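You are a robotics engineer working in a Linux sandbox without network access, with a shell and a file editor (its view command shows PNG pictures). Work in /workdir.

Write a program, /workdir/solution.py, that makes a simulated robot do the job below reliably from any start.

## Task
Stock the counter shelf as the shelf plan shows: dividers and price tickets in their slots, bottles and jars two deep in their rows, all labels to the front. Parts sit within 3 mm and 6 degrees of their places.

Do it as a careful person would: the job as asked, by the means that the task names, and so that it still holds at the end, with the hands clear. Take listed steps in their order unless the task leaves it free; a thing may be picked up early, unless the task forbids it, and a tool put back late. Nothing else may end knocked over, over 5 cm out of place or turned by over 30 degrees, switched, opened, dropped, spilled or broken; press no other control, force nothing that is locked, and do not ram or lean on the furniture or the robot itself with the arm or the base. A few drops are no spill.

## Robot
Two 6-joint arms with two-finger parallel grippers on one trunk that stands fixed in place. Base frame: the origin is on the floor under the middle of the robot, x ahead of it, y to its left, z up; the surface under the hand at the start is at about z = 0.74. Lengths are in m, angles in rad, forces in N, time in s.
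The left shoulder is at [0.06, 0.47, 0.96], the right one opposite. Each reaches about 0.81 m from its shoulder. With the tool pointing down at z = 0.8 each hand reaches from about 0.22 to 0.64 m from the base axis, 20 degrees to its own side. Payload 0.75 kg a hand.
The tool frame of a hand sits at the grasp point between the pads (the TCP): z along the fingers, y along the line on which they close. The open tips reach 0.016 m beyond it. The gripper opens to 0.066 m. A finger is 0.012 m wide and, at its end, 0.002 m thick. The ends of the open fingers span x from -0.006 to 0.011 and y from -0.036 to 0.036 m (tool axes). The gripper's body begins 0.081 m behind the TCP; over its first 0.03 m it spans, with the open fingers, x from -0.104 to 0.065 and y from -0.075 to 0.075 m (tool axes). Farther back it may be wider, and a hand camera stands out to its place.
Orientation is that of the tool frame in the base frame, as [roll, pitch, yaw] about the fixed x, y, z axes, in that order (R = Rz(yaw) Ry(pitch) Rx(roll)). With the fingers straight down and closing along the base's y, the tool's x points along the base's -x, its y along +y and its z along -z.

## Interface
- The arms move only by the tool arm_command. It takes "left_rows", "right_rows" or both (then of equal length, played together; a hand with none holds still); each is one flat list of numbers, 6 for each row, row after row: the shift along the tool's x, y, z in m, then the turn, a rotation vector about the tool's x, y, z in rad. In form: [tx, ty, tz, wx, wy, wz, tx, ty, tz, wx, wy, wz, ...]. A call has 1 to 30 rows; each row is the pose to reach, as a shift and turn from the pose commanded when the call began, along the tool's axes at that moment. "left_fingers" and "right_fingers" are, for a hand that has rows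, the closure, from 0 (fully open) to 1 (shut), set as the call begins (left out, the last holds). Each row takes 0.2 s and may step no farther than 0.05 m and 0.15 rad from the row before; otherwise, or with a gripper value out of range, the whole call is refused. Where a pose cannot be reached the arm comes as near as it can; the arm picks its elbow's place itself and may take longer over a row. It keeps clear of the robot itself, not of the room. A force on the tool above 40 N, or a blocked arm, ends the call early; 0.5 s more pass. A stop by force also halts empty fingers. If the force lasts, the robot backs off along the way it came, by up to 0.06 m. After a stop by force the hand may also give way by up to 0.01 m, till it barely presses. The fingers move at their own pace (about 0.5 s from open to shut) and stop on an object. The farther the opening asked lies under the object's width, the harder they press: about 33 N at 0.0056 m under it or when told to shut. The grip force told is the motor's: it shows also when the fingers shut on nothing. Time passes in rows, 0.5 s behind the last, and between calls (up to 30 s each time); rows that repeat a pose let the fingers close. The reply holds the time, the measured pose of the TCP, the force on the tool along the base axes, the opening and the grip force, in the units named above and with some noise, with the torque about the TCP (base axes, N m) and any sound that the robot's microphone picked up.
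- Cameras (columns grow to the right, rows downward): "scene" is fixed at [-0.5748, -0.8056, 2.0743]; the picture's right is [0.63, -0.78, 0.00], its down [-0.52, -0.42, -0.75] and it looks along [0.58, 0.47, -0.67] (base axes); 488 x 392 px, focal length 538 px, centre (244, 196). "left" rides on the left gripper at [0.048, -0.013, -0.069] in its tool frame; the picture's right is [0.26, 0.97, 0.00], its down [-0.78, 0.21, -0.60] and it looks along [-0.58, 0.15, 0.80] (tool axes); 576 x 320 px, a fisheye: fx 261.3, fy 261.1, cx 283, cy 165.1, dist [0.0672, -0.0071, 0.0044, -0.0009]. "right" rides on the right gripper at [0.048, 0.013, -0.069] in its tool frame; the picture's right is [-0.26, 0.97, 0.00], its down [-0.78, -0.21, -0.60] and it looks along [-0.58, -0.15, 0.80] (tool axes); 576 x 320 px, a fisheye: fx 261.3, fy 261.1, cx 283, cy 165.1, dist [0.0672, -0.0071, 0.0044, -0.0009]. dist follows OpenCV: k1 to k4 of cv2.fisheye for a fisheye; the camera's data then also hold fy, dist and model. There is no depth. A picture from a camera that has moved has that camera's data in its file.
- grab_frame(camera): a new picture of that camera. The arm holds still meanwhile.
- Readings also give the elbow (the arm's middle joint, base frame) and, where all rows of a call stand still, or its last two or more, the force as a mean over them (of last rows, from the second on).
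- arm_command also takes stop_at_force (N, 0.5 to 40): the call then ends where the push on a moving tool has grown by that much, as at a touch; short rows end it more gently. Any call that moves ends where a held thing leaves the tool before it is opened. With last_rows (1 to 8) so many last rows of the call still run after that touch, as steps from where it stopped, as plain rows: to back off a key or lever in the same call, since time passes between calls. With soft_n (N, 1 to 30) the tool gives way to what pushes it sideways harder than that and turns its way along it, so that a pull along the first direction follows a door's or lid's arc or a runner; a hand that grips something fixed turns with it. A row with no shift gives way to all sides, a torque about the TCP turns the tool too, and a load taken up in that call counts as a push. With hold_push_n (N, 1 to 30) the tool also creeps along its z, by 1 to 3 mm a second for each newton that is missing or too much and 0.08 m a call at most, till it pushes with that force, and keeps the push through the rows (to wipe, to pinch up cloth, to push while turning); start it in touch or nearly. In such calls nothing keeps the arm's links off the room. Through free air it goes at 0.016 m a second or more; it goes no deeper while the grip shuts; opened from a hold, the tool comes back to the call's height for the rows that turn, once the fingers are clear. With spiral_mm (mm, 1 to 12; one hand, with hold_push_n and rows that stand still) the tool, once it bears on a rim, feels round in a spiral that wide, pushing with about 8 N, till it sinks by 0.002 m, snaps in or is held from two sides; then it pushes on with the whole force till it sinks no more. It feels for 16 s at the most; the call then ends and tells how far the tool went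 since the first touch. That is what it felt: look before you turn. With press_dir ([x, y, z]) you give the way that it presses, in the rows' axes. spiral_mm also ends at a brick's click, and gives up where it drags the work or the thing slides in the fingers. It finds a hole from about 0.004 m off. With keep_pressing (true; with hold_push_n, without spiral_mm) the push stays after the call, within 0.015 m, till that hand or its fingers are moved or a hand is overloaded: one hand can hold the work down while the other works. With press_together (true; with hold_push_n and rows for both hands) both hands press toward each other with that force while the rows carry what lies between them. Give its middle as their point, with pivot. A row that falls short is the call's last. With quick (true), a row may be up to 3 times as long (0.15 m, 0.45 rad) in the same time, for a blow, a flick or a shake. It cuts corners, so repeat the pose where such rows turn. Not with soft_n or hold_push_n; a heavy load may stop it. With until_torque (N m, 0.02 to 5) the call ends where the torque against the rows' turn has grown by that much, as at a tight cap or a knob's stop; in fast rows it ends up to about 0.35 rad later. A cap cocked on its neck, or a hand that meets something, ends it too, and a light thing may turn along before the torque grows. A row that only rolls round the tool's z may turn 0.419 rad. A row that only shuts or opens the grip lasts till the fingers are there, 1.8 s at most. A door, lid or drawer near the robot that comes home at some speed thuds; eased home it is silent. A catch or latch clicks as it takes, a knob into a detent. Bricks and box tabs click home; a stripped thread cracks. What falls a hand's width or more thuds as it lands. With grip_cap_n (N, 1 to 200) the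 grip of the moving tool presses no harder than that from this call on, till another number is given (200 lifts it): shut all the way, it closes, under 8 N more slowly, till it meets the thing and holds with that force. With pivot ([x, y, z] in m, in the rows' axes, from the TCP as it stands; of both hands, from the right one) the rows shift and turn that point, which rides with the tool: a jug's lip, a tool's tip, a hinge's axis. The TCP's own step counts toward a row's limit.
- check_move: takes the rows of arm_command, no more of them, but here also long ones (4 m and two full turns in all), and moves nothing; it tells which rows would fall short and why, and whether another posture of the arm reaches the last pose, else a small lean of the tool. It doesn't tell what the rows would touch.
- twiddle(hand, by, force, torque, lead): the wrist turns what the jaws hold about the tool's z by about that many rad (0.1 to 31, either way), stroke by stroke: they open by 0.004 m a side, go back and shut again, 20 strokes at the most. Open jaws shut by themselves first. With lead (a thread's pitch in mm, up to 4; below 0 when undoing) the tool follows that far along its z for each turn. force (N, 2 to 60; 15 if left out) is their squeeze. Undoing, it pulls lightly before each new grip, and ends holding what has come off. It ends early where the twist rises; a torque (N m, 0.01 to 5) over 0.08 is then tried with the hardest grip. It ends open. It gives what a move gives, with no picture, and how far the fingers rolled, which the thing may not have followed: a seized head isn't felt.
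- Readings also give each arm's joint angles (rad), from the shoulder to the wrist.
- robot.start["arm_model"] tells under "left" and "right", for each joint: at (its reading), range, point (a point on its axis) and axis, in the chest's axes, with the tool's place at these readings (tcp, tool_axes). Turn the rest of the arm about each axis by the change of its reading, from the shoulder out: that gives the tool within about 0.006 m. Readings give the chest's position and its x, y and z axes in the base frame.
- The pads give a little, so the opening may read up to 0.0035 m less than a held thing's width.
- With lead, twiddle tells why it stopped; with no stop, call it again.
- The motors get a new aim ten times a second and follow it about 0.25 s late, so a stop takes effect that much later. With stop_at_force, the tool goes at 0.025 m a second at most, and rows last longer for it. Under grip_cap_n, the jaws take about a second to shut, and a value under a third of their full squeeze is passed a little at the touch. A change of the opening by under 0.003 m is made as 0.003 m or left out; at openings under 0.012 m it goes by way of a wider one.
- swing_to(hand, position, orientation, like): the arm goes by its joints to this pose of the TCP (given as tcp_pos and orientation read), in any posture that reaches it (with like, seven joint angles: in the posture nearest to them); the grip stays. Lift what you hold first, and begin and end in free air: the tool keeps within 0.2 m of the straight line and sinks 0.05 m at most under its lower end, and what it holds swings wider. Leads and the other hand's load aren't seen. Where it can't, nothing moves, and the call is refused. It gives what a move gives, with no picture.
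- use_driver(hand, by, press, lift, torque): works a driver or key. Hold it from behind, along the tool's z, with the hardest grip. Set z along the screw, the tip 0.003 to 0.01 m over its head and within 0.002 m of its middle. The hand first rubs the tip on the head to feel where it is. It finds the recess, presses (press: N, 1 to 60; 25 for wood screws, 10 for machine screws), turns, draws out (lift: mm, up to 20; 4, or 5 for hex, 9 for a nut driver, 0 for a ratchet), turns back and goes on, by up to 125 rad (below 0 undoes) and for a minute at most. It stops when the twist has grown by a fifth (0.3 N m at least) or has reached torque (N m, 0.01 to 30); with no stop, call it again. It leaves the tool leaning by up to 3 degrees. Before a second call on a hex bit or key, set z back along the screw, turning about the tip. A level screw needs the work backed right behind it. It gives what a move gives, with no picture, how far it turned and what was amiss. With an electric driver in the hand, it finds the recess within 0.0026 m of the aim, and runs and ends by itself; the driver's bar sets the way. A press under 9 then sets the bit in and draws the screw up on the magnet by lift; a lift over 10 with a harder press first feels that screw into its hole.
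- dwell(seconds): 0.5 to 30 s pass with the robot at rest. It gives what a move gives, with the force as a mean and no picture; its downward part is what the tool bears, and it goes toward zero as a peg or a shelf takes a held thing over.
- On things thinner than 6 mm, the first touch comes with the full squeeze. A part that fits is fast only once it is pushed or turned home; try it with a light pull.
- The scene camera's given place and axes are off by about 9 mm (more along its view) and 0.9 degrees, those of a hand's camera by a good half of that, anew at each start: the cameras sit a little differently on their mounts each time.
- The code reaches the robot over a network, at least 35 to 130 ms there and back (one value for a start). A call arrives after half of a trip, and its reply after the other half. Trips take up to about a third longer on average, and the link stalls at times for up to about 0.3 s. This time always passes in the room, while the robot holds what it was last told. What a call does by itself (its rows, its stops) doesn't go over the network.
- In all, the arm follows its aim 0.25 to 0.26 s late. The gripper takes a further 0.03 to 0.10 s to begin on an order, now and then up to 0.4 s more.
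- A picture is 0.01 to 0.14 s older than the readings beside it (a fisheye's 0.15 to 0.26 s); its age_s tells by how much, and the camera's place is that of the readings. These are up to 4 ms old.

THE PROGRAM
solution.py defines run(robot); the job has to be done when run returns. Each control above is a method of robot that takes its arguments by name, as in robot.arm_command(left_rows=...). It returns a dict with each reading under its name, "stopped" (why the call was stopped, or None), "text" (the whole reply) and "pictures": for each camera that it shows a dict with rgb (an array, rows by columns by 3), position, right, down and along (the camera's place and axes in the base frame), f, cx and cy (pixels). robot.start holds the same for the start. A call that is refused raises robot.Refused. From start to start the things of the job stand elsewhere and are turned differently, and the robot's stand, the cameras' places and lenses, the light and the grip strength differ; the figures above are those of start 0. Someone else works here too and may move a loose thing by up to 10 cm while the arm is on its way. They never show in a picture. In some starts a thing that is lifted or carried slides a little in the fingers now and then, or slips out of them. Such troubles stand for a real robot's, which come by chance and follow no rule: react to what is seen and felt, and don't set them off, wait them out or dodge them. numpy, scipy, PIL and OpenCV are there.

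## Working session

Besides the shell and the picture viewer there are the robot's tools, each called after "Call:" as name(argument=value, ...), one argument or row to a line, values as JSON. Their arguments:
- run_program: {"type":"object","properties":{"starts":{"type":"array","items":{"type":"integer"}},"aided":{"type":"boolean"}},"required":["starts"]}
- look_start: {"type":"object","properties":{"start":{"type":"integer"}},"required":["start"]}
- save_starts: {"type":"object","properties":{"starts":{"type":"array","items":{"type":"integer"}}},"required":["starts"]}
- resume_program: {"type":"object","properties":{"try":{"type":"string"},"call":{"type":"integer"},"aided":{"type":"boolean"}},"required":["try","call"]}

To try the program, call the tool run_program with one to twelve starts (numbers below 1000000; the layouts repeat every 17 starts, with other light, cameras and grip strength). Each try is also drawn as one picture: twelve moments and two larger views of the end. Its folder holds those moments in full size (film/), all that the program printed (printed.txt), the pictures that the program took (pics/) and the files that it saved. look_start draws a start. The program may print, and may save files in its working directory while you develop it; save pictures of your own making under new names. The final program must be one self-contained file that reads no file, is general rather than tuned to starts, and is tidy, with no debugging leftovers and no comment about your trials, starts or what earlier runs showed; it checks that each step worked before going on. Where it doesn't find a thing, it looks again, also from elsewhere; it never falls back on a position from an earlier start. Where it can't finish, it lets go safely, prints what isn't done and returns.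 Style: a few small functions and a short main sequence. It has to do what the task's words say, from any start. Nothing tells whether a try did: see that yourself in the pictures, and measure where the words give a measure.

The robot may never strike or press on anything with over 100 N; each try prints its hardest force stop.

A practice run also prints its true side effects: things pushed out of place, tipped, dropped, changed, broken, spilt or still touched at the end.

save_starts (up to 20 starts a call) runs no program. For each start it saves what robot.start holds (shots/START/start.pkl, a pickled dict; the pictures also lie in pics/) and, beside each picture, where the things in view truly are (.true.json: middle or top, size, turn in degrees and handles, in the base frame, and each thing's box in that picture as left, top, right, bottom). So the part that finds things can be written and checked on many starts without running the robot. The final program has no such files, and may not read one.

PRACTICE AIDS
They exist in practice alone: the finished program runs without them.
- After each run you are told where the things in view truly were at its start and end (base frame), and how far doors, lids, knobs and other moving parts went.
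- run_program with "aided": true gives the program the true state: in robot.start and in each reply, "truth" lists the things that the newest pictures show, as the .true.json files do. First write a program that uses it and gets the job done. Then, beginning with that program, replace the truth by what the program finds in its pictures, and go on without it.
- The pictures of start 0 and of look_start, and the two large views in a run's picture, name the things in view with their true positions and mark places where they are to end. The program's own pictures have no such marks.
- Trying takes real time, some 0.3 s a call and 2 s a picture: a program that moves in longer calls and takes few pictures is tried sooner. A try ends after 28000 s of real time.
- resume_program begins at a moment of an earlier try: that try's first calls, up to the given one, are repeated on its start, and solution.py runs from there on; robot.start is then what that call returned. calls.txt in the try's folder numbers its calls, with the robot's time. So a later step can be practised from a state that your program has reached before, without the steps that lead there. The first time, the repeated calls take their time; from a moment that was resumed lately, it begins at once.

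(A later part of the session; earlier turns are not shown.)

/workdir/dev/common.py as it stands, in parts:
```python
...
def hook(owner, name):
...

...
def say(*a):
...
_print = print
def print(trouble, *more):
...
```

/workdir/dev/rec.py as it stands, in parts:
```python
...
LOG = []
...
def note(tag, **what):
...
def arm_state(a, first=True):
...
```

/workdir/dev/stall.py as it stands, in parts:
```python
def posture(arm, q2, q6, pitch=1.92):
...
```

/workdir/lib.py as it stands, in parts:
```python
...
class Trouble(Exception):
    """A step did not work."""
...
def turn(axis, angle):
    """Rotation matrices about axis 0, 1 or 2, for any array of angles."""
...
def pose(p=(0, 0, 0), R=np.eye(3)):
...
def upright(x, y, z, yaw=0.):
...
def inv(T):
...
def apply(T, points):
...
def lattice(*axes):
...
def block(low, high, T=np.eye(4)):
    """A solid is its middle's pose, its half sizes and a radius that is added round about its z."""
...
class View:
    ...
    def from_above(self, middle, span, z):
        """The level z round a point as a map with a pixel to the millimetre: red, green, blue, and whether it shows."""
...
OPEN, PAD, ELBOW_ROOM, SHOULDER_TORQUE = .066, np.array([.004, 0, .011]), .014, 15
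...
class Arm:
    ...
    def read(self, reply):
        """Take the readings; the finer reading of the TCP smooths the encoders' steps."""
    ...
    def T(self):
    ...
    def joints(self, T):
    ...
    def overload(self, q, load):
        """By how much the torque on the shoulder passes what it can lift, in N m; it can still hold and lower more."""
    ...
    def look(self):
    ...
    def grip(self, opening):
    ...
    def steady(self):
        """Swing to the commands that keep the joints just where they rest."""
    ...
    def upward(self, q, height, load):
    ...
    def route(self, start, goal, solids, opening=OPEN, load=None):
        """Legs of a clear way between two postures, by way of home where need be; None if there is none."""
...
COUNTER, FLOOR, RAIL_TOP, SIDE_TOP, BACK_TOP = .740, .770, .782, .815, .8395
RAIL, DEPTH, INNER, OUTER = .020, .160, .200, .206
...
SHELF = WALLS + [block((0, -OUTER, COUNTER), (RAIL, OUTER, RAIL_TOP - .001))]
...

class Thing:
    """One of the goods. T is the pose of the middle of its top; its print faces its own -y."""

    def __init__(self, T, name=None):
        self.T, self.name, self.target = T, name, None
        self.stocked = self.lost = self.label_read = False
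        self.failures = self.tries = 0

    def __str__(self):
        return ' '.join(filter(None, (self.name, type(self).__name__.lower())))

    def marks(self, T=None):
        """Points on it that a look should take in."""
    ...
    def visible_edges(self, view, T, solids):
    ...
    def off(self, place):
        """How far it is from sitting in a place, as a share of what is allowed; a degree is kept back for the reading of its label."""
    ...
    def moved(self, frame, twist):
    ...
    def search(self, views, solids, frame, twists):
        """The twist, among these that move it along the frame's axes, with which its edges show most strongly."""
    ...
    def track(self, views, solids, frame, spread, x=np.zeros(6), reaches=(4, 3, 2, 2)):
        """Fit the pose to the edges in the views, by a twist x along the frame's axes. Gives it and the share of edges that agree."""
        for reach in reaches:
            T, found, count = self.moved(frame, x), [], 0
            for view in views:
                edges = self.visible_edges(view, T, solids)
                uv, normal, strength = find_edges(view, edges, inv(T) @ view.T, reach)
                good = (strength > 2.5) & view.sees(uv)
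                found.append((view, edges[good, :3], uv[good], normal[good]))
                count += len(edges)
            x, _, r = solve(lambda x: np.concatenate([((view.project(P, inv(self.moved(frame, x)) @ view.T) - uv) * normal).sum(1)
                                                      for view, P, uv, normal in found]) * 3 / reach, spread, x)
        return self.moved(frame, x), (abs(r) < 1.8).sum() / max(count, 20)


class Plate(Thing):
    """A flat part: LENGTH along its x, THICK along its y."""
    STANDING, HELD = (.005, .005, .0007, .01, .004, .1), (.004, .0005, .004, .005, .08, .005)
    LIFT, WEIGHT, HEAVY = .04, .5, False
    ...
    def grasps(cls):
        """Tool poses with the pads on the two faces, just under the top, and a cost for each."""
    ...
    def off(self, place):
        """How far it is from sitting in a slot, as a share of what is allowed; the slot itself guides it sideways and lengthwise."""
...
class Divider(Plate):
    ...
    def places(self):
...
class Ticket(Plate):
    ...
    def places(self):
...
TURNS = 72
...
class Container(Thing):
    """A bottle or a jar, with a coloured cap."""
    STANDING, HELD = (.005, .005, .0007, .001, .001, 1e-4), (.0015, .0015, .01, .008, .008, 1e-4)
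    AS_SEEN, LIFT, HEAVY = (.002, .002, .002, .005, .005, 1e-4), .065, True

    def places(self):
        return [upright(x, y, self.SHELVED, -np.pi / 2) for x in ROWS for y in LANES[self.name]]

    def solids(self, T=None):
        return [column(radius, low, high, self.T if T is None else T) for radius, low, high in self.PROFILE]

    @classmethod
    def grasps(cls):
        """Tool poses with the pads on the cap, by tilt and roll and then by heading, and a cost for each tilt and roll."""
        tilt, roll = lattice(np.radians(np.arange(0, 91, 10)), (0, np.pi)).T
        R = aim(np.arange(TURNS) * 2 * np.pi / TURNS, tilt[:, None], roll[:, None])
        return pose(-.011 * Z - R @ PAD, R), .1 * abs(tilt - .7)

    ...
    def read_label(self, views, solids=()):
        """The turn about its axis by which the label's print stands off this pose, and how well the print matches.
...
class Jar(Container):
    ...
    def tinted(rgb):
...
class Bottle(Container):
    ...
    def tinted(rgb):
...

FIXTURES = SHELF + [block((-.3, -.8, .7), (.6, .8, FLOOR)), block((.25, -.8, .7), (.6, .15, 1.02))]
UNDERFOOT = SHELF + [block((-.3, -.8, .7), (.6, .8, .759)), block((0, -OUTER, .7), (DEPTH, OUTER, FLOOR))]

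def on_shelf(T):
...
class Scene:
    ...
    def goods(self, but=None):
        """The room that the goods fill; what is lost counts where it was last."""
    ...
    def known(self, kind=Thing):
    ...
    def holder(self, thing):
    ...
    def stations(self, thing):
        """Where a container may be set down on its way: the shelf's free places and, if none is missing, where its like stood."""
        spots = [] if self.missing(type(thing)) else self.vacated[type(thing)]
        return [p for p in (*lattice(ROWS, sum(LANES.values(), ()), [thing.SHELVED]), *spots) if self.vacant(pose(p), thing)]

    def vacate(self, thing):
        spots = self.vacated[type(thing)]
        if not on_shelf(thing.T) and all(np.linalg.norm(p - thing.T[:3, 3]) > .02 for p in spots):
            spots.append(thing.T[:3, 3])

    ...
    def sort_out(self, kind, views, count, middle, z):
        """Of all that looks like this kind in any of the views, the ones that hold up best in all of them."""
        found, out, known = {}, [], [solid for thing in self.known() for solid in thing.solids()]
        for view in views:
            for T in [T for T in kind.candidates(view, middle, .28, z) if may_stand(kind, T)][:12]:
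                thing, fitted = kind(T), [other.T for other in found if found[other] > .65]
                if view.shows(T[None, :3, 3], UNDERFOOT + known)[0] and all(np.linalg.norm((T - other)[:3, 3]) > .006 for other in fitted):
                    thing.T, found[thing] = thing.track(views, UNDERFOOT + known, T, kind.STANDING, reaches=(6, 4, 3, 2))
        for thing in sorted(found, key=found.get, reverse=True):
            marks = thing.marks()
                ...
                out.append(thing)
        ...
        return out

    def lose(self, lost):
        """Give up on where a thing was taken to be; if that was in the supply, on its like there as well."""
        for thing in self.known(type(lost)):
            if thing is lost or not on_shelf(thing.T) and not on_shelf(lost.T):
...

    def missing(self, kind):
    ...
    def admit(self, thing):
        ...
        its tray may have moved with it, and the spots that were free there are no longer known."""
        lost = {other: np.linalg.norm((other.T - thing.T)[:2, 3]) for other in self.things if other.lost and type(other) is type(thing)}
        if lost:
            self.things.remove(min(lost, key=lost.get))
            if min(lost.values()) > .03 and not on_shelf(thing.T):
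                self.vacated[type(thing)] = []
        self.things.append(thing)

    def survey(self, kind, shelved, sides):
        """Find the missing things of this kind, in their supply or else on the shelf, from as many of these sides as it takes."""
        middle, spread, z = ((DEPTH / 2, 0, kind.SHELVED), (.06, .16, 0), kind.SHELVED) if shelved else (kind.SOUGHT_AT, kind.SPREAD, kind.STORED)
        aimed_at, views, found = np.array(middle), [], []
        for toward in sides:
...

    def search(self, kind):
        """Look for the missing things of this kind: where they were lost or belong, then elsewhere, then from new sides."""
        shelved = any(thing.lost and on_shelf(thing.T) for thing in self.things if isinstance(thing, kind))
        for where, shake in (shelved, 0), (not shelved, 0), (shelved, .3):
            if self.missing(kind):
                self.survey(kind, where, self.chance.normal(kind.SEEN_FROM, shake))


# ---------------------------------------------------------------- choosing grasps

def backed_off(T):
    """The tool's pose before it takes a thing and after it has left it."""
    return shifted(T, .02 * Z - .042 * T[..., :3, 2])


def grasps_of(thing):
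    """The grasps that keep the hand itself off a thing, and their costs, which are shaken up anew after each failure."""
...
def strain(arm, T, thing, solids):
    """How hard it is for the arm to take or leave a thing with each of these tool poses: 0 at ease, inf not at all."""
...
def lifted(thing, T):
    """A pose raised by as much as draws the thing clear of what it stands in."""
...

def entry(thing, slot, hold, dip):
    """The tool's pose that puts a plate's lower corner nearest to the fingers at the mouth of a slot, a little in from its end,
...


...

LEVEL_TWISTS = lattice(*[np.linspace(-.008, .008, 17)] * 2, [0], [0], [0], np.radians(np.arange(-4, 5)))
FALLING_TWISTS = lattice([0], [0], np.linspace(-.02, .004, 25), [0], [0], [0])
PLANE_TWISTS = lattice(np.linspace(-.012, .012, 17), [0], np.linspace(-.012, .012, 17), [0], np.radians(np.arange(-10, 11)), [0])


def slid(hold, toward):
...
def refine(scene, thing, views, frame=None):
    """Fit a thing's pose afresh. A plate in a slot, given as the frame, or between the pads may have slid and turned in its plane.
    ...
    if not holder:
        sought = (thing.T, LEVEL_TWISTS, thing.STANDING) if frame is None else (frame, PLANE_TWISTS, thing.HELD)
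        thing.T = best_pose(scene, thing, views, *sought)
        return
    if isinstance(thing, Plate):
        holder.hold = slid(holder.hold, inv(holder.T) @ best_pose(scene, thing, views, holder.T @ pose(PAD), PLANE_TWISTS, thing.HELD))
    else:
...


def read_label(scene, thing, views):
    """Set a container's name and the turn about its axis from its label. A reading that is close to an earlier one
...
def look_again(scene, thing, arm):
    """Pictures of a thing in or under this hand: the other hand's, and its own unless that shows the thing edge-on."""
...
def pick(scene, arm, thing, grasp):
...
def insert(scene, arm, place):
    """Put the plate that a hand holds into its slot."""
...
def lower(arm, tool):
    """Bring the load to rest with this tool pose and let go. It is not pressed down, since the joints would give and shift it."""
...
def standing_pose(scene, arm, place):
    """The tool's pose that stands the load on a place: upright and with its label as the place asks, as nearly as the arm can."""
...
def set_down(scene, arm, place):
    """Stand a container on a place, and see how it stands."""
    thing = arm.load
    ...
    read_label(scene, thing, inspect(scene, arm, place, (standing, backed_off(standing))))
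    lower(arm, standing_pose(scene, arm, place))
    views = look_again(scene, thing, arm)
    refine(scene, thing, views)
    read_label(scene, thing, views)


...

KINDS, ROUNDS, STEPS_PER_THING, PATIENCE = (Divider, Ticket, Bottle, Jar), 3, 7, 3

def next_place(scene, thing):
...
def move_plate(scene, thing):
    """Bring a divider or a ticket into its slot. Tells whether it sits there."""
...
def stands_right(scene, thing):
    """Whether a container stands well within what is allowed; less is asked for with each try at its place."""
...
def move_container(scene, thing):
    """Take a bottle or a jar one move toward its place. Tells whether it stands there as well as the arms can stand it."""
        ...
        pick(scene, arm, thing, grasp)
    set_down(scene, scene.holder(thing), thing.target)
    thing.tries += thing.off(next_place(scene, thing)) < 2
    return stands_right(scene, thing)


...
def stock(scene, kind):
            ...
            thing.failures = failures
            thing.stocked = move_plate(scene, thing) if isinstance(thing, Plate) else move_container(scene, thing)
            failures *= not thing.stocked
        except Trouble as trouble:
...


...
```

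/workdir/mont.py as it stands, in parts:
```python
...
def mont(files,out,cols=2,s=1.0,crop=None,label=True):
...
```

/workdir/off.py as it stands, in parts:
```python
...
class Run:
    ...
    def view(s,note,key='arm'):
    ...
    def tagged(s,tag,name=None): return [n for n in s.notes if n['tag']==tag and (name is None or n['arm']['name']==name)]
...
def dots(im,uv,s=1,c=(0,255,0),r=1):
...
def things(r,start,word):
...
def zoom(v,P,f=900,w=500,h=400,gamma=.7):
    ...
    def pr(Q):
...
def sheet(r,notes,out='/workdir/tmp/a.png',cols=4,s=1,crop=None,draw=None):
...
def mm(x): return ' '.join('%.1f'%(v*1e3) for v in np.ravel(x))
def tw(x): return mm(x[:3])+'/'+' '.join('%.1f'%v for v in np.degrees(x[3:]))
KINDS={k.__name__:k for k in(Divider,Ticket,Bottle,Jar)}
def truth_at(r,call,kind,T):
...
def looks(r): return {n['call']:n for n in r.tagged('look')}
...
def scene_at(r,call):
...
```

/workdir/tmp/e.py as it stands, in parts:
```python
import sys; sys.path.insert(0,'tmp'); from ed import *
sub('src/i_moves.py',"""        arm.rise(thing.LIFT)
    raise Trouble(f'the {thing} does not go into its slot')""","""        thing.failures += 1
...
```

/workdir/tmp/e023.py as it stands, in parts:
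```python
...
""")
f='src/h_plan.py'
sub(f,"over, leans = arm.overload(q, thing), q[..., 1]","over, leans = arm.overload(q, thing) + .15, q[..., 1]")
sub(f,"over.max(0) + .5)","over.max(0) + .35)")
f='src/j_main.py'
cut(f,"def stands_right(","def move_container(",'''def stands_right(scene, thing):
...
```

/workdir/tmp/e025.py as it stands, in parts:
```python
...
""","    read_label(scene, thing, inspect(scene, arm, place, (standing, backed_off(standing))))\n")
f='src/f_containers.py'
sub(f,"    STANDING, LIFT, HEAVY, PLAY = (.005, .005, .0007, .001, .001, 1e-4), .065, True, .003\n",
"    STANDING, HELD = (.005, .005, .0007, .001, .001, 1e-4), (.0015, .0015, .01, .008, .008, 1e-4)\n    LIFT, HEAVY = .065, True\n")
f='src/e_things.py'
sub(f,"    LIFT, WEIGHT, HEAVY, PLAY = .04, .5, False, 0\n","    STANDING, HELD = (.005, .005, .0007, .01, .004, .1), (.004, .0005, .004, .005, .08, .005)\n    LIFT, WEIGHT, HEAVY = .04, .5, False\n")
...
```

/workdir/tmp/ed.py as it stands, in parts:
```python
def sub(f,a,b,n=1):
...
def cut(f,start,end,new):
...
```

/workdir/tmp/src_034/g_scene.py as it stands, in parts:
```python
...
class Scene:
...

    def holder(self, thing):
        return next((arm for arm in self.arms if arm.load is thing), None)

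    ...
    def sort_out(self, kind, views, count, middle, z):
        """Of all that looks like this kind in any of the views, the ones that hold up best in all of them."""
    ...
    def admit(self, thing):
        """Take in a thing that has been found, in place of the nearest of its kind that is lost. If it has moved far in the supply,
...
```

View /workdir/tmp/a.png

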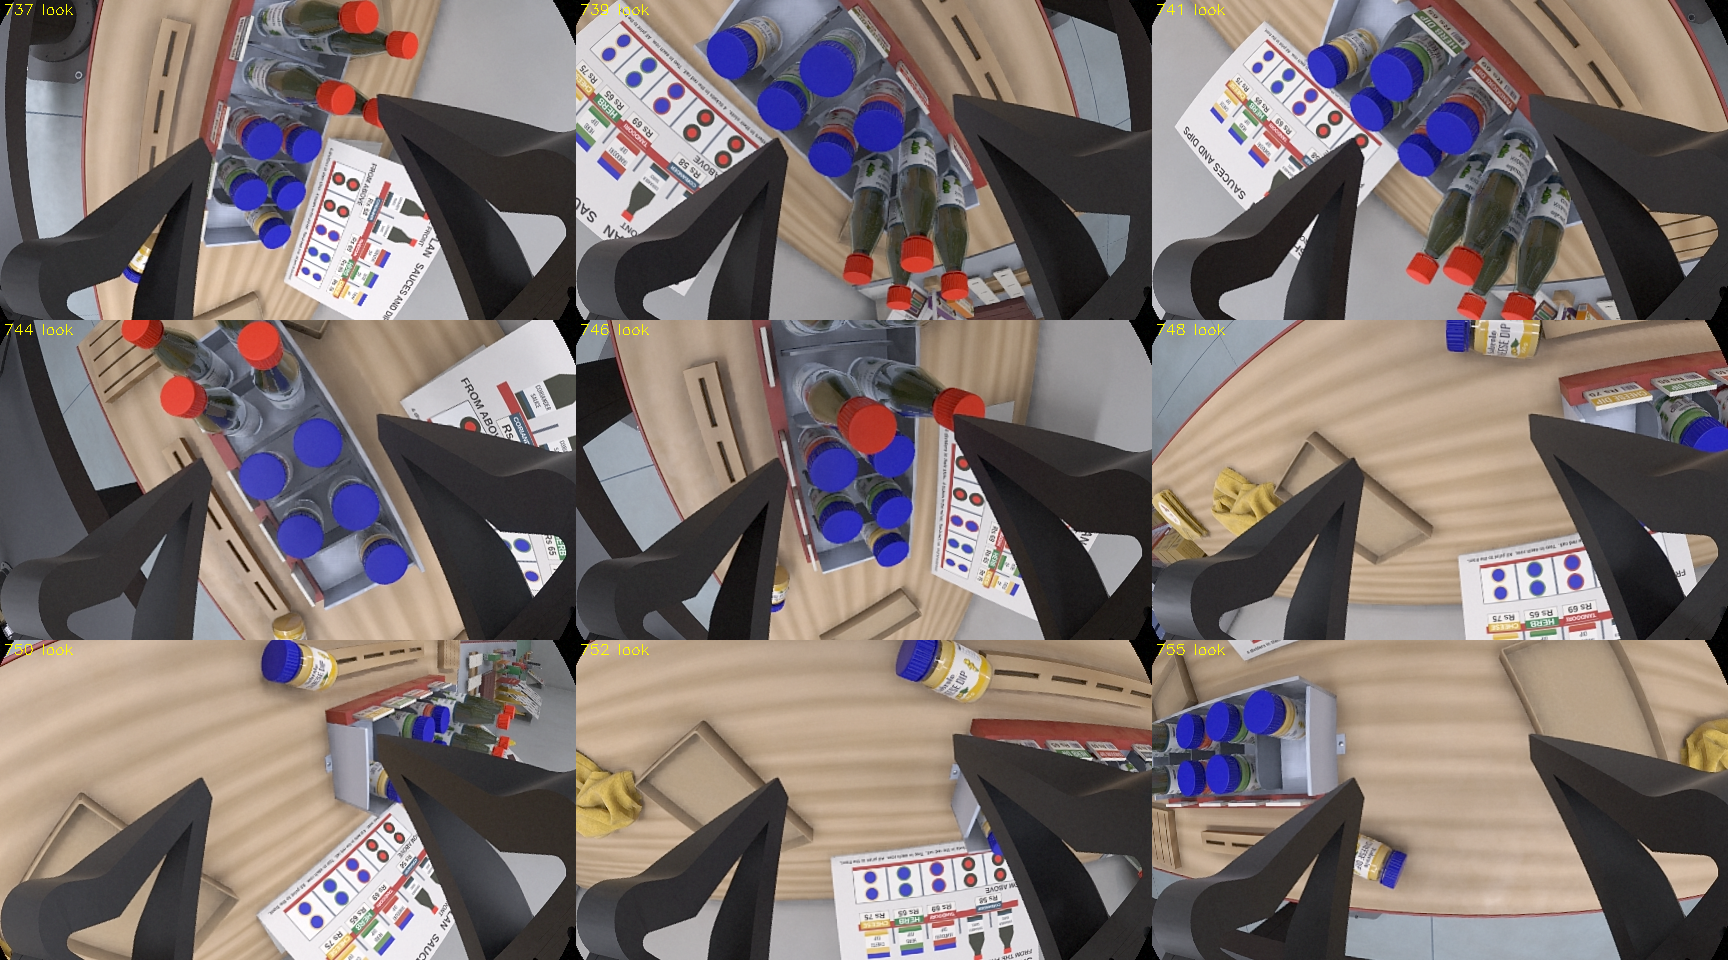

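```bash
cd /workdir && cat tmp/ed.py && python3 - <<'E'
import sys; sys.path.insert(0,'tmp')
from ed import *
E_,F,G,H,I,J='src/e_things.py','src/f_containers.py','src/g_scene.py','src/h_plan.py','src/i_moves.py','src/j_main.py'
tw='''LEVEL_TWISTS = lattice(*[np.linspace(-.008, .008, 17)] * 2, [0], [0], [0], np.radians(np.arange(-4, 5)))
FALLING_TWISTS = lattice([0], [0], np.linspace(-.02, .004, 25), [0], [0], [0])
PLANE_TWISTS = lattice(np.linspace(-.012, .012, 17), [0], np.linspace(-.012, .012, 17), [0], np.radians(np.arange(-10, 11)), [0])

'''
sub(I,tw,'')
sub(E_,'''class Thing:
    """One of the goods. T is the pose of the middle of its top; its print faces its own -y."""
''',tw+'''
class Thing:
    """One of the goods. T is the pose of the middle of its top; its print faces its own -y."""
    TWISTS = LEVEL_TWISTS
''')
sub(E_,'''        return ' '.join(filter(None, (self.name, type(self).__name__.lower())))
''','''        return ' '.join(filter(None, (self.name, self.kind.__name__.lower())))

    @property
    def kind(self):
        return next(kind for kind in KINDS if isinstance(self, kind))
''')
sub(E_,'''        return self.moved(frame, x), (abs(r) < 1.8).sum() / max(count, 20)
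''','''        return self.moved(frame, x), (abs(r) < 1.8).sum() / max(count, 20)

    def first_fit(self, views, solids):
        """The pose and the share of edges that agree, starting from a candidate's rough pose."""
        return self.track(views, solids, self.T, self.STANDING, reaches=(6, 4, 3, 2))
''')
sub(F,"    AS_SEEN, LIFT, HEAVY = (.002, .002, .002, .005, .005, 1e-4), .065, True","    AS_SEEN, LIFT, HEAVY, TAKEN_AT = (.002, .002, .002, .005, .005, 1e-4), .065, True, .011")
sub(F,'''"""Tool poses with the pads on the cap, by tilt and roll and then by heading, and a cost for each tilt and roll."""''','''"""Tool poses with the pads on two sides, by tilt and roll and then by heading, and a cost for each tilt and roll."""''')
sub(F,"pose(-.011 * Z - R @ PAD, R), .1","pose(-cls.TAKEN_AT * Z - R @ PAD, R), .1")
s=open(F).read().rstrip('\n')+'''


class Fallen(Container):
    """A container that lies on the counter, with its own y upward. It is taken round its body, where it balances."""
    STANDING, HELD, TWISTS, OPENING = (.008, .003, .008, .04, .15, 1e-4), Plate.HELD, PLANE_TWISTS, OPEN
    COUNT, SOUGHT_AT, SPREAD = 1, (0, 0, COUNTER), (.15, .6, 0)

    @classmethod
    def candidates(cls, view, middle, span, z):
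        """Places, best first, at which the view shows a patch of the cap's colour."""
        image = view.from_above(middle, span, z)
        score = cv2.GaussianBlur(cls.tinted(image[..., :3] + 8) * image[..., 3], (0, 0), cls.CAP * 500)
        peaks = np.argwhere((score == cv2.dilate(score, np.ones((31, 31)))) & (score > .4))
        return [upright(*middle[:2] - span + (u / 1000, v / 1000), z) for v, u in sorted(peaks, key=lambda peak: -score[tuple(peak)])]

    def first_fit(self, views, solids):
        """The best of the fits with the body lying this way and that from the cap."""
        fits = []
        for yaw in np.radians(np.arange(0, 360, 20)):
            lying = type(self)(self.T @ pose(R=turn(2, yaw) @ turn(0, np.pi / 2)) @ pose(Z * self.SKIRT / 2))
            fits.append(lying.track(views, solids, lying.T, self.STANDING, lying.search(views, solids, lying.T, self.TWISTS)))
        return max(fits, key=lambda fit: fit[1])


class FallenJar(Fallen, Jar):
    GRIPPED, TAKEN_AT = .053, .046


class FallenBottle(Fallen, Bottle):
    GRIPPED, TAKEN_AT = .046, .115


KINDS, FALLEN = (Divider, Ticket, Bottle, Jar), {Bottle: FallenBottle, Jar: FallenJar}


'''
open(F,'w').write(s)
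sub(J,"KINDS, ROUNDS, STEPS_PER_THING, PATIENCE = (Divider, Ticket, Bottle, Jar), 3, 7, 3","ROUNDS, STEPS_PER_THING, PATIENCE = 3, 7, 3")
sub(G,"FIXTURES = SHELF + [block((-.3, -.8, .7), (.6, .8, FLOOR)), block((.25, -.8, .7), (.6, .15, 1.02))]\n",
"BARE = SHELF + [block((-.3, -.8, .7), (.6, .8, COUNTER + .006)), block((.25, -.8, .7), (.6, .15, 1.02))]\nFIXTURES = BARE + [block((-.3, -.8, .7), (.6, .8, FLOOR))]\n")
sub(G,"[] if self.missing(type(thing)) else self.vacated[type(thing)]","[] if self.missing(thing.kind) else self.vacated[thing.kind]")
sub(G,"spots = self.vacated[type(thing)]\n","spots = self.vacated[thing.kind]\n")
sub(G,"thing.track(views, UNDERFOOT + known, T, kind.STANDING, reaches=(6, 4, 3, 2))","thing.first_fit(views, UNDERFOOT + known)")
sub(G,"for thing in self.known(type(lost)):","for thing in self.known(lost.kind):")
sub(G,"other.lost and type(other) is type(thing)}","other.lost and other.kind is thing.kind}")
sub(G,'''            if min(lost.values()) > .03 and not on_shelf(thing.T):
                self.vacated[type(thing)] = []''','''            if min(lost.values()) > .03 and not on_shelf(thing.T) and not isinstance(thing, Fallen):
                self.vacated[thing.kind] = []''')
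cut(G,"    def survey(self, kind, shelved, sides):","        aimed_at, views, found",'''    def survey(self, kind, middle, spread, z, sides):
        """Find the missing things of this kind at a height z round a point, from as many of these sides as it takes."""
''')
s=open(G).read(); i=s.index("    def search(self, kind):")
open(G,'w').write(s[:i]+'''    def search(self, kind):
        """Look for the missing things of this kind: where they were lost or belong, then elsewhere, then from new sides,
        and at last for one that has fallen over."""
        lost = [thing.T for thing in self.things if thing.lost and thing.kind is kind]
        areas = (kind.SOUGHT_AT, kind.SPREAD, kind.STORED), ((DEPTH / 2, 0, kind.SHELVED), (.06, .16, 0), kind.SHELVED)
        first, second = areas[::-1] if any(map(on_shelf, lost)) else areas
        for area, shake in (first, 0), (second, 0), (first, .3):
            if self.missing(kind):
                self.survey(kind, *area, self.chance.normal(kind.SEEN_FROM, shake))
        if kind in FALLEN and lost and self.missing(kind):
            middle = np.r_[np.mean(lost, 0)[:2, 3] - (.04, 0), COUNTER + kind.RADIUS + .002]
            self.survey(FALLEN[kind], middle, (.14, .18, 0), middle[2], self.chance.normal(Fallen.SEEN_FROM, .15))


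''')
sub(F,"    COUNT, SOUGHT_AT, SPREAD = 1, (0, 0, COUNTER), (.15, .6, 0)\n","    COUNT, SOUGHT_AT, SPREAD = 1, (0, 0, COUNTER), (.15, .6, 0)\n    SEEN_FROM = (0, 0, 1), (-.7, 0, 1), (-.3, .6, 1), (-.3, -.6, 1), (.2, 0, 1)\n")
sub(H,'''def entry(thing, slot, hold, dip):''','''def plan_standing_up(scene, thing):
    """The arm and the grasp for a container that has fallen over, and the place to stand it: a free one, or else where it lies."""
    (grasps, costs), goods = grasps_of(thing), scene.goods(thing)
    spots = [apply(thing.T, (0, -thing.RADIUS, -thing.HEIGHT / 2)) + Z * thing.HEIGHT, *scene.stations(thing)]

    def effort(T, solids):
        return np.array([strain(arm, T @ grasps, thing, solids + goods) + np.nan_to_num(arm.overload(arm.joints(T @ grasps), thing) + .5).clip(0)
                         for arm in scene.arms])

    taking = effort(thing.T, BARE) + 3 * costs[:, None] + 2 * abs((thing.T @ grasps)[..., 2, 1])
    total = np.array([taking[..., None] + effort(pose(spot), FIXTURES)[..., None, :] + .3 * (spot is spots[0]) for spot in spots])
    for _ in range(40):
        spot, hand, k, taken, left = np.unravel_index(total.argmin(), total.shape)
        arm, grasp, target = scene.arms[hand], grasps[k, taken], upright(*spots[spot], (left - taken) * 2 * np.pi / TURNS)
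        if total.min() < np.inf and arm.route(*arm.joints(lifted(thing, np.array([thing.T, target])) @ grasp), FIXTURES + goods, OPEN, type(thing)(inv(grasp))):
            return arm, grasp, target
        total[spot, hand, k, :, np.arange(left - 4, left + 5) % TURNS] = np.inf
    raise Trouble(f'no hand can stand the {thing} up')


def entry(thing, slot, hold, dip):''')
sub(I,"(thing.T, LEVEL_TWISTS, thing.STANDING)","(thing.T, thing.TWISTS, thing.STANDING)")
sub(I,"    if isinstance(thing, Plate):\n        holder.hold = slid","    if isinstance(thing, (Plate, Fallen)):\n        holder.hold = slid")
sub(I,'''    """Stand a container on a place, and see how it stands."""''','''    """Stand a container on a place."""''')
sub(I,'''    lower(arm, standing_pose(scene, arm, place))
    views = look_again(scene, thing, arm)
    refine(scene, thing, views)
    read_label(scene, thing, views)
''','''    lower(arm, standing_pose(scene, arm, place))
''')
sub(J,'''    set_down(scene, scene.holder(thing), thing.target)
    thing.tries += thing.off(next_place(scene, thing)) < 2
    return stands_right(scene, thing)
''','''    arm = scene.holder(thing)
    set_down(scene, arm, thing.target)
    views = look_again(scene, thing, arm)
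    refine(scene, thing, views)
    read_label(scene, thing, views)
    thing.tries += thing.off(next_place(scene, thing)) < 2
    return stands_right(scene, thing)


def stand_up(scene, thing):
    """Stand a container that has fallen over on a free spot; from there it goes on like any other."""
    if not scene.holder(thing):
        arm, grasp, thing.target = plan_standing_up(scene, thing)
        pick(scene, arm, thing, grasp)
    set_down(scene, scene.holder(thing), thing.target)
    scene.things[scene.things.index(thing)] = thing.kind(thing.T, thing.name)
''')
sub(J,'''            thing.stocked = move_plate(scene, thing) if isinstance(thing, Plate) else move_container(scene, thing)
''','''            if isinstance(thing, Fallen):
                stand_up(scene, thing)
            else:
                thing.stocked = move_plate(scene, thing) if isinstance(thing, Plate) else move_container(scene, thing)
''')
sub('off.py',"KINDS={k.__name__:k for k in(Divider,Ticket,Bottle,Jar)}","KINDS={k.__name__:k for k in(Divider,Ticket,Bottle,Jar,FallenJar,FallenBottle)}")
E
cat build.py; python3 build.py; grep -n "LEVEL_TWISTS =" -B4 -A6 lib.py | cut -c1-120; cmp solution.py tmp/final_034.py && echo solution untouched
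```

```text
def sub(f,a,b,n=1):
    f='/workdir/'+f;s=open(f).read(); assert a in s,(f,a); open(f,'w').write(s.replace(a,b,n))
def cut(f,start,end,new):
    "replace from start up to (not including) end; end None = end of file"
    f='/workdir/'+f;s=open(f).read();i=s.index(start);j=len(s) if end is None else s.index(end,i+1);open(f,'w').write(s[:i]+new+s[j:])
"""build.py [dev files...]: lib.py = src/*; solution.py = src/* (+ dev files)"""
import sys,glob
src=''.join(open(f).read() for f in sorted(glob.glob('/workdir/src/*.py')))
open('/workdir/lib.py','w').write(src)
if sys.argv[1:]==['final']: open('/workdir/solution.py','w').write(src)
elif sys.argv[1:]: open('/workdir/solution.py','w').write(src+'\n'+'\n'.join(open('/workdir/'+f).read() for f in sys.argv[1:]))
847-
848-
849-# ---------------------------------------------------------------- the goods
850-
851:LEVEL_TWISTS = lattice(*[np.linspace(-.008, .008, 17)] * 2, [0], [0], [0], np.radians(np.arange(-4, 5)))
852-FALLING_TWISTS = lattice([0], [0], np.linspace(-.02, .004, 25), [0], [0], [0])
853-PLANE_TWISTS = lattice(np.linspace(-.012, .012, 17), [0], np.linspace(-.012, .012, 17), [0], np.radians(np.arange(-1
854-
855-
856-class Thing:
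857-    """One of the goods. T is the pose of the middle of its top; its print faces its own -y."""
solution untouched
```

```bash
cd /workdir && python3 - <<'E'
import sys; sys.path.insert(0,'tmp')
from ed import *
G='src/g_scene.py'
sub(G,'''    def holder(self, thing):''','''    def last_seen(self, kind):
        return [thing.T for thing in self.things if thing.lost and thing.kind is kind]

    def holder(self, thing):''')
sub(G,"        lost = [thing.T for thing in self.things if thing.lost and thing.kind is kind]\n","")
sub(G,"any(map(on_shelf, lost))","any(map(on_shelf, self.last_seen(kind)))")
sub(G,"if kind in FALLEN and lost and self.missing(kind):","if kind in FALLEN and self.last_seen(kind):")
sub(G,"np.mean(lost, 0)[:2, 3]","self.last_seen(kind)[0][:2, 3]")
E
python3 build.py; cat > tmp/g1.py <<'E'
import sys; sys.path.insert(0,'.')
from off import *
import time
r=Run('033_start223'); L=looks(r); sc=scene_at(r,737)
lost=[t for t in sc.things if t.T[2,3]>.97 and isinstance(t,Jar)][0]; lost.lost=True
vs=[r.view(L[c]) for c in (748,750,752,755)]
mid=np.array([-.014,-.195,.769])
for k in range(1,5):
    t0=time.time(); print([c[:2,3].round(3).tolist() for c in FallenJar.candidates(vs[k-1],mid,.28,.769)])
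    out=sc.sort_out(FallenJar,vs[:k],1,mid,.769); print(k,round(time.time()-t0,1),[(str(t),mm(t.T[:3,3]),t.T[:3,2].round(2).tolist(),round(t.track(vs[:k],UNDERFOOT,t.T,t.STANDING)[1],2)) for t in out])
t=out[0]; ims=[]
for v in vs:
    P=apply(t.T,(0,0,-.044)); im,pr=zoom(v,P,300*np.linalg.norm(P-v.T[:3,3])/.13,400,300,.75)
    e=t.visible_edges(v,t.T,UNDERFOOT); dots(im,pr(apply(t.T,e[:,:3]))-.5,1,(0,255,0),1); ims.append(im)
mont(ims,'tmp/a.png',4)
sc.admit(t); t0=time.time()
arm,grasp,target=plan_standing_up(sc,t); print(time.time()-t0,arm.name,target[:3,3],(t.T@grasp)[:3,:3].round(2),(target@grasp)[:3,:3].round(2),arm.joints(np.array([t.T@grasp,target@grasp])).round(2))
E
export OMP_NUM_THREADS=1 OPENBLAS_NUM_THREADS=1; python3 tmp/g1.py
```

```text
[[0.098, -0.006], [-0.079, -0.3]]
1 0.8 [('cheese jar', '-91.9 -304.6 765.0', [-0.37, -0.93, -0.04], np.float64(0.98))]
[[0.102, 0.084], [-0.086, -0.294]]
2 2.8 [('cheese jar', '-92.5 -304.8 767.0', [-0.37, -0.93, -0.01], np.float64(0.97))]
[[-0.081, -0.292]]
3 6.3 [('cheese jar', '-92.5 -304.7 766.7', [-0.37, -0.93, -0.02], np.float64(0.93))]
[[0.059, 0.028], [0.152, 0.024], [0.152, -0.08], [-0.088, -0.293]]
4 11.7 [('cheese jar', '-92.6 -304.6 766.8', [-0.37, -0.93, -0.01], np.float64(0.85))]
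0.12384843826293945 right [-0.0761 -0.2634  0.8284] [[ 0.24  0.93  0.29]
 [ 0.59 -0.37  0.72]
 [ 0.77 -0.   -0.63]] [[-0.32 -0.91  0.27]
 [-0.69  0.42  0.58]
 [-0.64  0.   -0.77]] [[-0.31  0.5   2.48  1.55  0.88  0.16]
 [-0.17  0.29  2.52  1.46  0.67 -2.66]]
```

View /workdir/tmp/a.png

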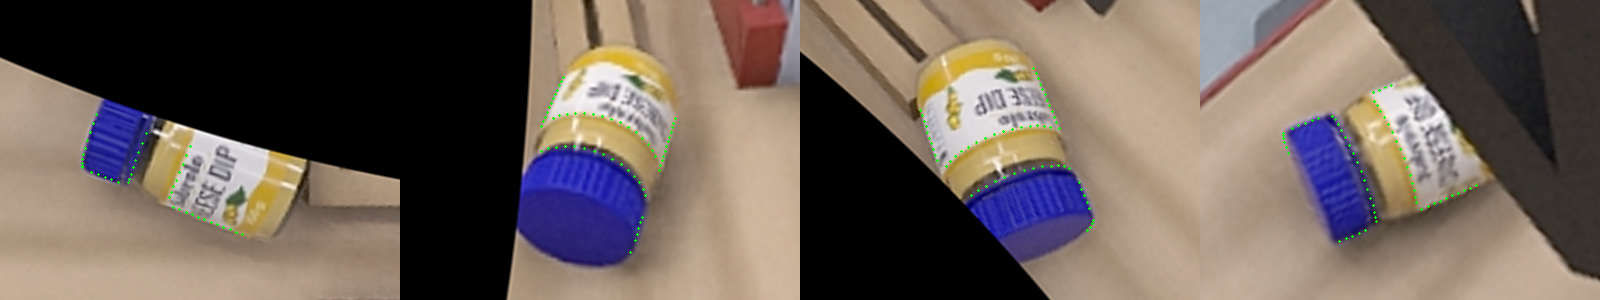

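```bash
cd /workdir && python3 - <<'E'
import sys; sys.path.insert(0,'tmp')
from ed import *
H='src/h_plan.py'
cut(H,"def plan_standing_up(scene, thing):","def entry(",'''def plan_standing_up(scene, thing):
    """The arm and the grasp for a container that has fallen over, and the place to stand it: a free one, or else where it lies."""
    (grasps, costs), goods = grasps_of(thing), scene.goods(thing)
    spots = [apply(thing.T, (0, -thing.RADIUS, -thing.HEIGHT / 2)) + Z * thing.HEIGHT, *scene.stations(thing)]
    costs = 3 * costs[:, None] + 2 * abs((thing.T @ grasps)[..., 2, 1])

    def ratings(T, solids):
        """By arm, tilt and roll, and heading: the cost and the posture."""
        q = np.array([arm.joints(T @ grasps) for arm in scene.arms])
        return np.array([strain(arm, T @ grasps, thing, solids + goods) + (arm.overload(at, thing) + .5).clip(0) for arm, at in zip(scene.arms, q)]), q

    (taking, before), total = ratings(thing.T, BARE), []
    for spot in spots:
        leaving, after = ratings(pose(spot), FIXTURES)
        travel = np.linalg.norm(before[..., None, :] - after[..., None, :, :], axis=-1)
        total.append((costs + taking)[..., None] + leaving[..., None, :] + .15 * travel + .3 * (spot is spots[0]))
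    total = np.nan_to_num(total, nan=99, posinf=99)
    for _ in range(40):
        spot, hand, k, taken, left = np.unravel_index(total.argmin(), total.shape)
        arm, grasp, target = scene.arms[hand], grasps[k, taken], upright(*spots[spot], (left - taken) * 2 * np.pi / TURNS)
        ends = arm.joints(lifted(thing, np.array([thing.T, target])) @ grasp)
        if total.min() < 99 and arm.route(*ends, FIXTURES + goods, OPEN, type(thing)(inv(grasp))):
            return arm, grasp, target
        total[spot, hand, k, :, np.arange(left - 4, left + 5) % TURNS] = 99
    raise Trouble(f'no hand can stand the {thing} up')


''')
E
cat > tmp/mkres.py <<'E'
"""mkres.py RUN CALL: dev/resume.py restores the scene of that moment and goes on with the containers"""
import sys,base64; sys.path.insert(0,'.')
from off import *
r=Run(sys.argv[1]); call=int(sys.argv[2]); n=[n for n in r.tagged('look') if n['call']>=call][0]
arms={s['name']:{k:s[k].tolist() for k in('base','offset','mount')} for s in(n['arm'],n['arm']['partner'])}
things=[(k,nm,T.tolist()) for k,nm,T in n['things']]
vac=[m['T'][:3,3].tolist() for m in r.tagged('move') if m['kind']=='Jar' and not on_shelf(m['T'])]
open('dev/resume.py','w').write('''
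ARMS, THINGS, VAC = %r, %r, %r


@hook(Scene, 'prepare')
def _(old, self):
    for a in self.arms:
        vars(a).update({k: np.array(v) for k, v in ARMS[a.name].items()})
        a.steady(); a.grip(OPEN); a.open_view = a.look(); note('cal', arm=arm_state(a))
    for k, name, T in THINGS:
        t = globals()[k](np.array(T), name); self.things.append(t)
        t.stocked = t.label_read = min(map(t.off, t.places())) < 1
        t.lost = t.T[2, 3] > t.SHELVED + .03
    for p in VAC: self.vacate(Jar(pose(p)))
'''%(arms,things,vac))
E
cat >> dev/common.py <<'E'


@hook(globals(), 'stand_up')
def _(old, scene, thing):
    say('stand_up', thing, mm(thing.T[:3, 3]), 'axis', mm(thing.T[:3, 2] / 10))
    old(scene, thing); say('stood', mm(thing.T[:3, 3])); _print('stood up', len(LOG) - 1)
E
python3 build.py && python3 tmp/g1.py | tail -7 && python3 tmp/mkres.py 033_start223 736 && python3 build.py dev/rec.py dev/common.py dev/resume.py dev/full.py && sed -n '730,740p' runs/033_start223/calls.txt | cut -c1-110
```

```text
4 9.5 [('cheese jar', '-92.6 -304.6 766.8', [-0.37, -0.93, -0.01], np.float64(0.85))]
0.12360668182373047 right [-0.0761 -0.2634  0.8284] [[ 0.24  0.93  0.29]
 [ 0.59 -0.37  0.72]
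 [ 0.77 -0.   -0.63]] [[-0.13 -0.98  0.11]
 [-0.75  0.17  0.63]
 [-0.64  0.   -0.77]] [[-0.31  0.5   2.48  1.55  0.88  0.16]
 [-0.19  0.34  2.39  1.15  0.79 -2.6 ]]
730 1721.0 s swing_to
731 1722.2 s arm_command
732 1724.6 s arm_command
733 1725.5 s swing_to
734 1728.7 s arm_command
735 1731.4 s arm_command
736 1735.4 s arm_command
737 1735.5 s grab_frame
738 1741.9 s arm_command
739 1742.0 s grab_frame
740 1745.6 s arm_command
```

Call:
resume_program(
  try="033_start223",
  call=735,
  aided=true,
)

```text
start 223: the program ran to its end; ended at 2044 s after 112 calls; force stops 0; side effects: none; picture: runs/035_start223/film.png
truly, at the start (base frame, m): shelf divider middle [0.362, 0.271, 0.778], turned -6.0 degrees; shelf divider middle [0.358, 0.233, 0.778], turned -6.0 degrees; shelf divider middle [0.354, 0.195, 0.778], turned -6.0 degrees; shelf divider middle [0.35, 0.158, 0.778], turned -6.0 degrees; herb price ticket middle [0.359, -0.047, 0.772], turned -90.0 degrees; cheese price ticket middle [0.359, -0.13, 0.772], turned -90.0 degrees; coriander price ticket middle [0.358, -0.213, 0.772], turned -90.0 degrees; tandoori price ticket middle [0.358, -0.296, 0.772], turned -90.0 degrees; coriander sauce bottle middle [0.614, 0.132, 0.842], turned -22.0 degrees; coriander sauce bottle middle [0.656, 0.068, 0.842], turned -67.0 degrees; coriander sauce bottle middle [0.678, 0.173, 0.842], turned -107.0 degrees; coriander sauce bottle middle [0.72, 0.11, 0.842], turned -37.0 degrees; herb dip jar middle [0.405, -0.483, 0.788], turned -104.0 degrees; tandoori dip jar middle [0.427, -0.563, 0.788], turned -59.0 degrees; cheese dip jar middle [0.487, -0.46, 0.788], turned -34.0 degrees; herb dip jar middle [0.509, -0.541, 0.788], turned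 -69.0 degrees
truly, at the end (base frame, m): shelf divider middle [0.52, -0.245, 0.788], turned 180.0 degrees; shelf divider middle [0.52, -0.165, 0.788], turned 180.0 degrees; shelf divider middle [0.52, -0.085, 0.788], turned 180.0 degrees; shelf divider middle [0.52, -0.005, 0.788], turned 0.0 degrees; herb price ticket middle [0.44, -0.205, 0.794], turned -90.0 degrees; cheese price ticket middle [0.44, -0.285, 0.794], turned -90.0 degrees; coriander price ticket middle [0.44, -0.005, 0.794], turned -90.0 degrees; tandoori price ticket middle [0.44, -0.125, 0.794], turned -90.0 degrees; coriander sauce bottle middle [0.556, -0.045, 0.868], turned -90.0 degrees; coriander sauce bottle middle [0.557, 0.035, 0.868], turned -92.0 degrees; coriander sauce bottle middle [0.487, -0.044, 0.868], turned -89.0 degrees; coriander sauce bottle middle [0.484, 0.035, 0.868], turned -88.0 degrees; herb dip jar middle [0.555, -0.206, 0.814], turned -90.0 degrees; tandoori dip jar middle [0.555, -0.125, 0.814], turned -90.0 degrees; cheese dip jar middle [0.555, -0.285, 0.814], turned -89.0 degrees; herb dip jar middle [0.485, -0.204, 0.814], turned -90.0 degrees
stood up 65
J+
```

```bash
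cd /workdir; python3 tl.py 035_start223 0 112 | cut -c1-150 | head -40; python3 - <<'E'
from off import *
r=Run('035_start223'); L=[n for n in r.tagged('look') if 30<n['call']<95]
print([(n['call'],n['why']) for n in L])
L=[n for n in L if n['why']!='survey'][:7]
sheet(r,[n for n in r.tagged('look') if n['why']=='survey'][-2:]+L,cols=3)
E
```

```text
   8 sort Jar 1 []
   10 sort Jar 2 []
   12 sort Jar 3 []
   15 sort Jar 4 []
   17 sort Jar 5 []
   19 sort Jar 1 []
   21 sort Jar 2 []
   23 sort Jar 3 []
   26 sort Jar 4 []
   28 sort Jar 5 []
   30 sort Jar 1 []
   32 sort Jar 2 []
   34 sort Jar 3 []
   36 sort Jar 4 []
   38 sort Jar 5 []
   41 sort FallenJar 1 ['che']
   43 sort FallenJar 2 ['che']
   46 sort FallenJar 3 ['che']
   46 * stand_up cheese jar -92.0 -304.1 765.3 axis -35.9 -93.2 -4.9
   46 * pick r tilt 43 heading 68 cam over
   49 take 0.95 d -0.4 0.3 0.6/-0.7 -0.8 -0.0 
   52 settle r True 2 0.4 1.0 0.1
   58 inspect 0.73 d -0.0 0.4 -0.0/-1.0 0.0 0.0 
   58 label cheese 149 0.87
   63 settle r True 3 0.3 0.5 0.9
   65 * stood 162.6 -392.2 831.7
== 65 Jar cheese 162.6 -392.2 831.7
   67 look_clo 0.83 d -0.3 0.4 -2.9/-0.0 -0.0 -0.0 | err 38.0 -232.0 -29.2 -16.8
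   67 label cheese -1 0.88
   67 * pick r tilt 40 heading 33 cam under
   70 take 0.90 d -0.6 0.5 -0.7/-0.0 -0.0 -0.0 | err 38.7 -231.6 -29.9 -17.9
   72 settle r True 1 0.8 -0.8 0.6
   79 inspect 0.92 d -0.0 -0.8 0.6/-0.0 0.0 0.0 | err -67.1 0.4 71.6 -0.8
   79 label cheese 1 0.84
   85 settle r True 4 0.2 0.5 1.2
   89 move_con 0.79 d 0.2 -0.3 0.8/-0.0 0.0 -0.0 | err -70.2 0.3 0.8 -0.4
   89 label cheese -1 0.85
 => 89 True -0.3 -0.2 0.8/-0.0 0.0 0.3
   109 review 0.67 d -0.3 -0.8 0.0/-0.7 0.0 0.2 | err 0.1 0.8 -0.1 0.3
   109 review 0.75 d -1.5 -0.7 0.5/-0.4 0.0 -0.2 | err 0.3 0.3 0.1 -0.1
[(32, 'survey'), (34, 'survey'), (36, 'survey'), (38, 'survey'), (41, 'survey'), (43, 'survey'), (46, 'survey'), (49, 'take'), (57, 'inspect'), (58, 'inspect'), (67, 'look_closely'), (70, 'take'), (78, 'inspect'), (79, 'inspect'), (88, 'move_container'), (89, 'move_container'), (92, 'review'), (94, 'review')]
```

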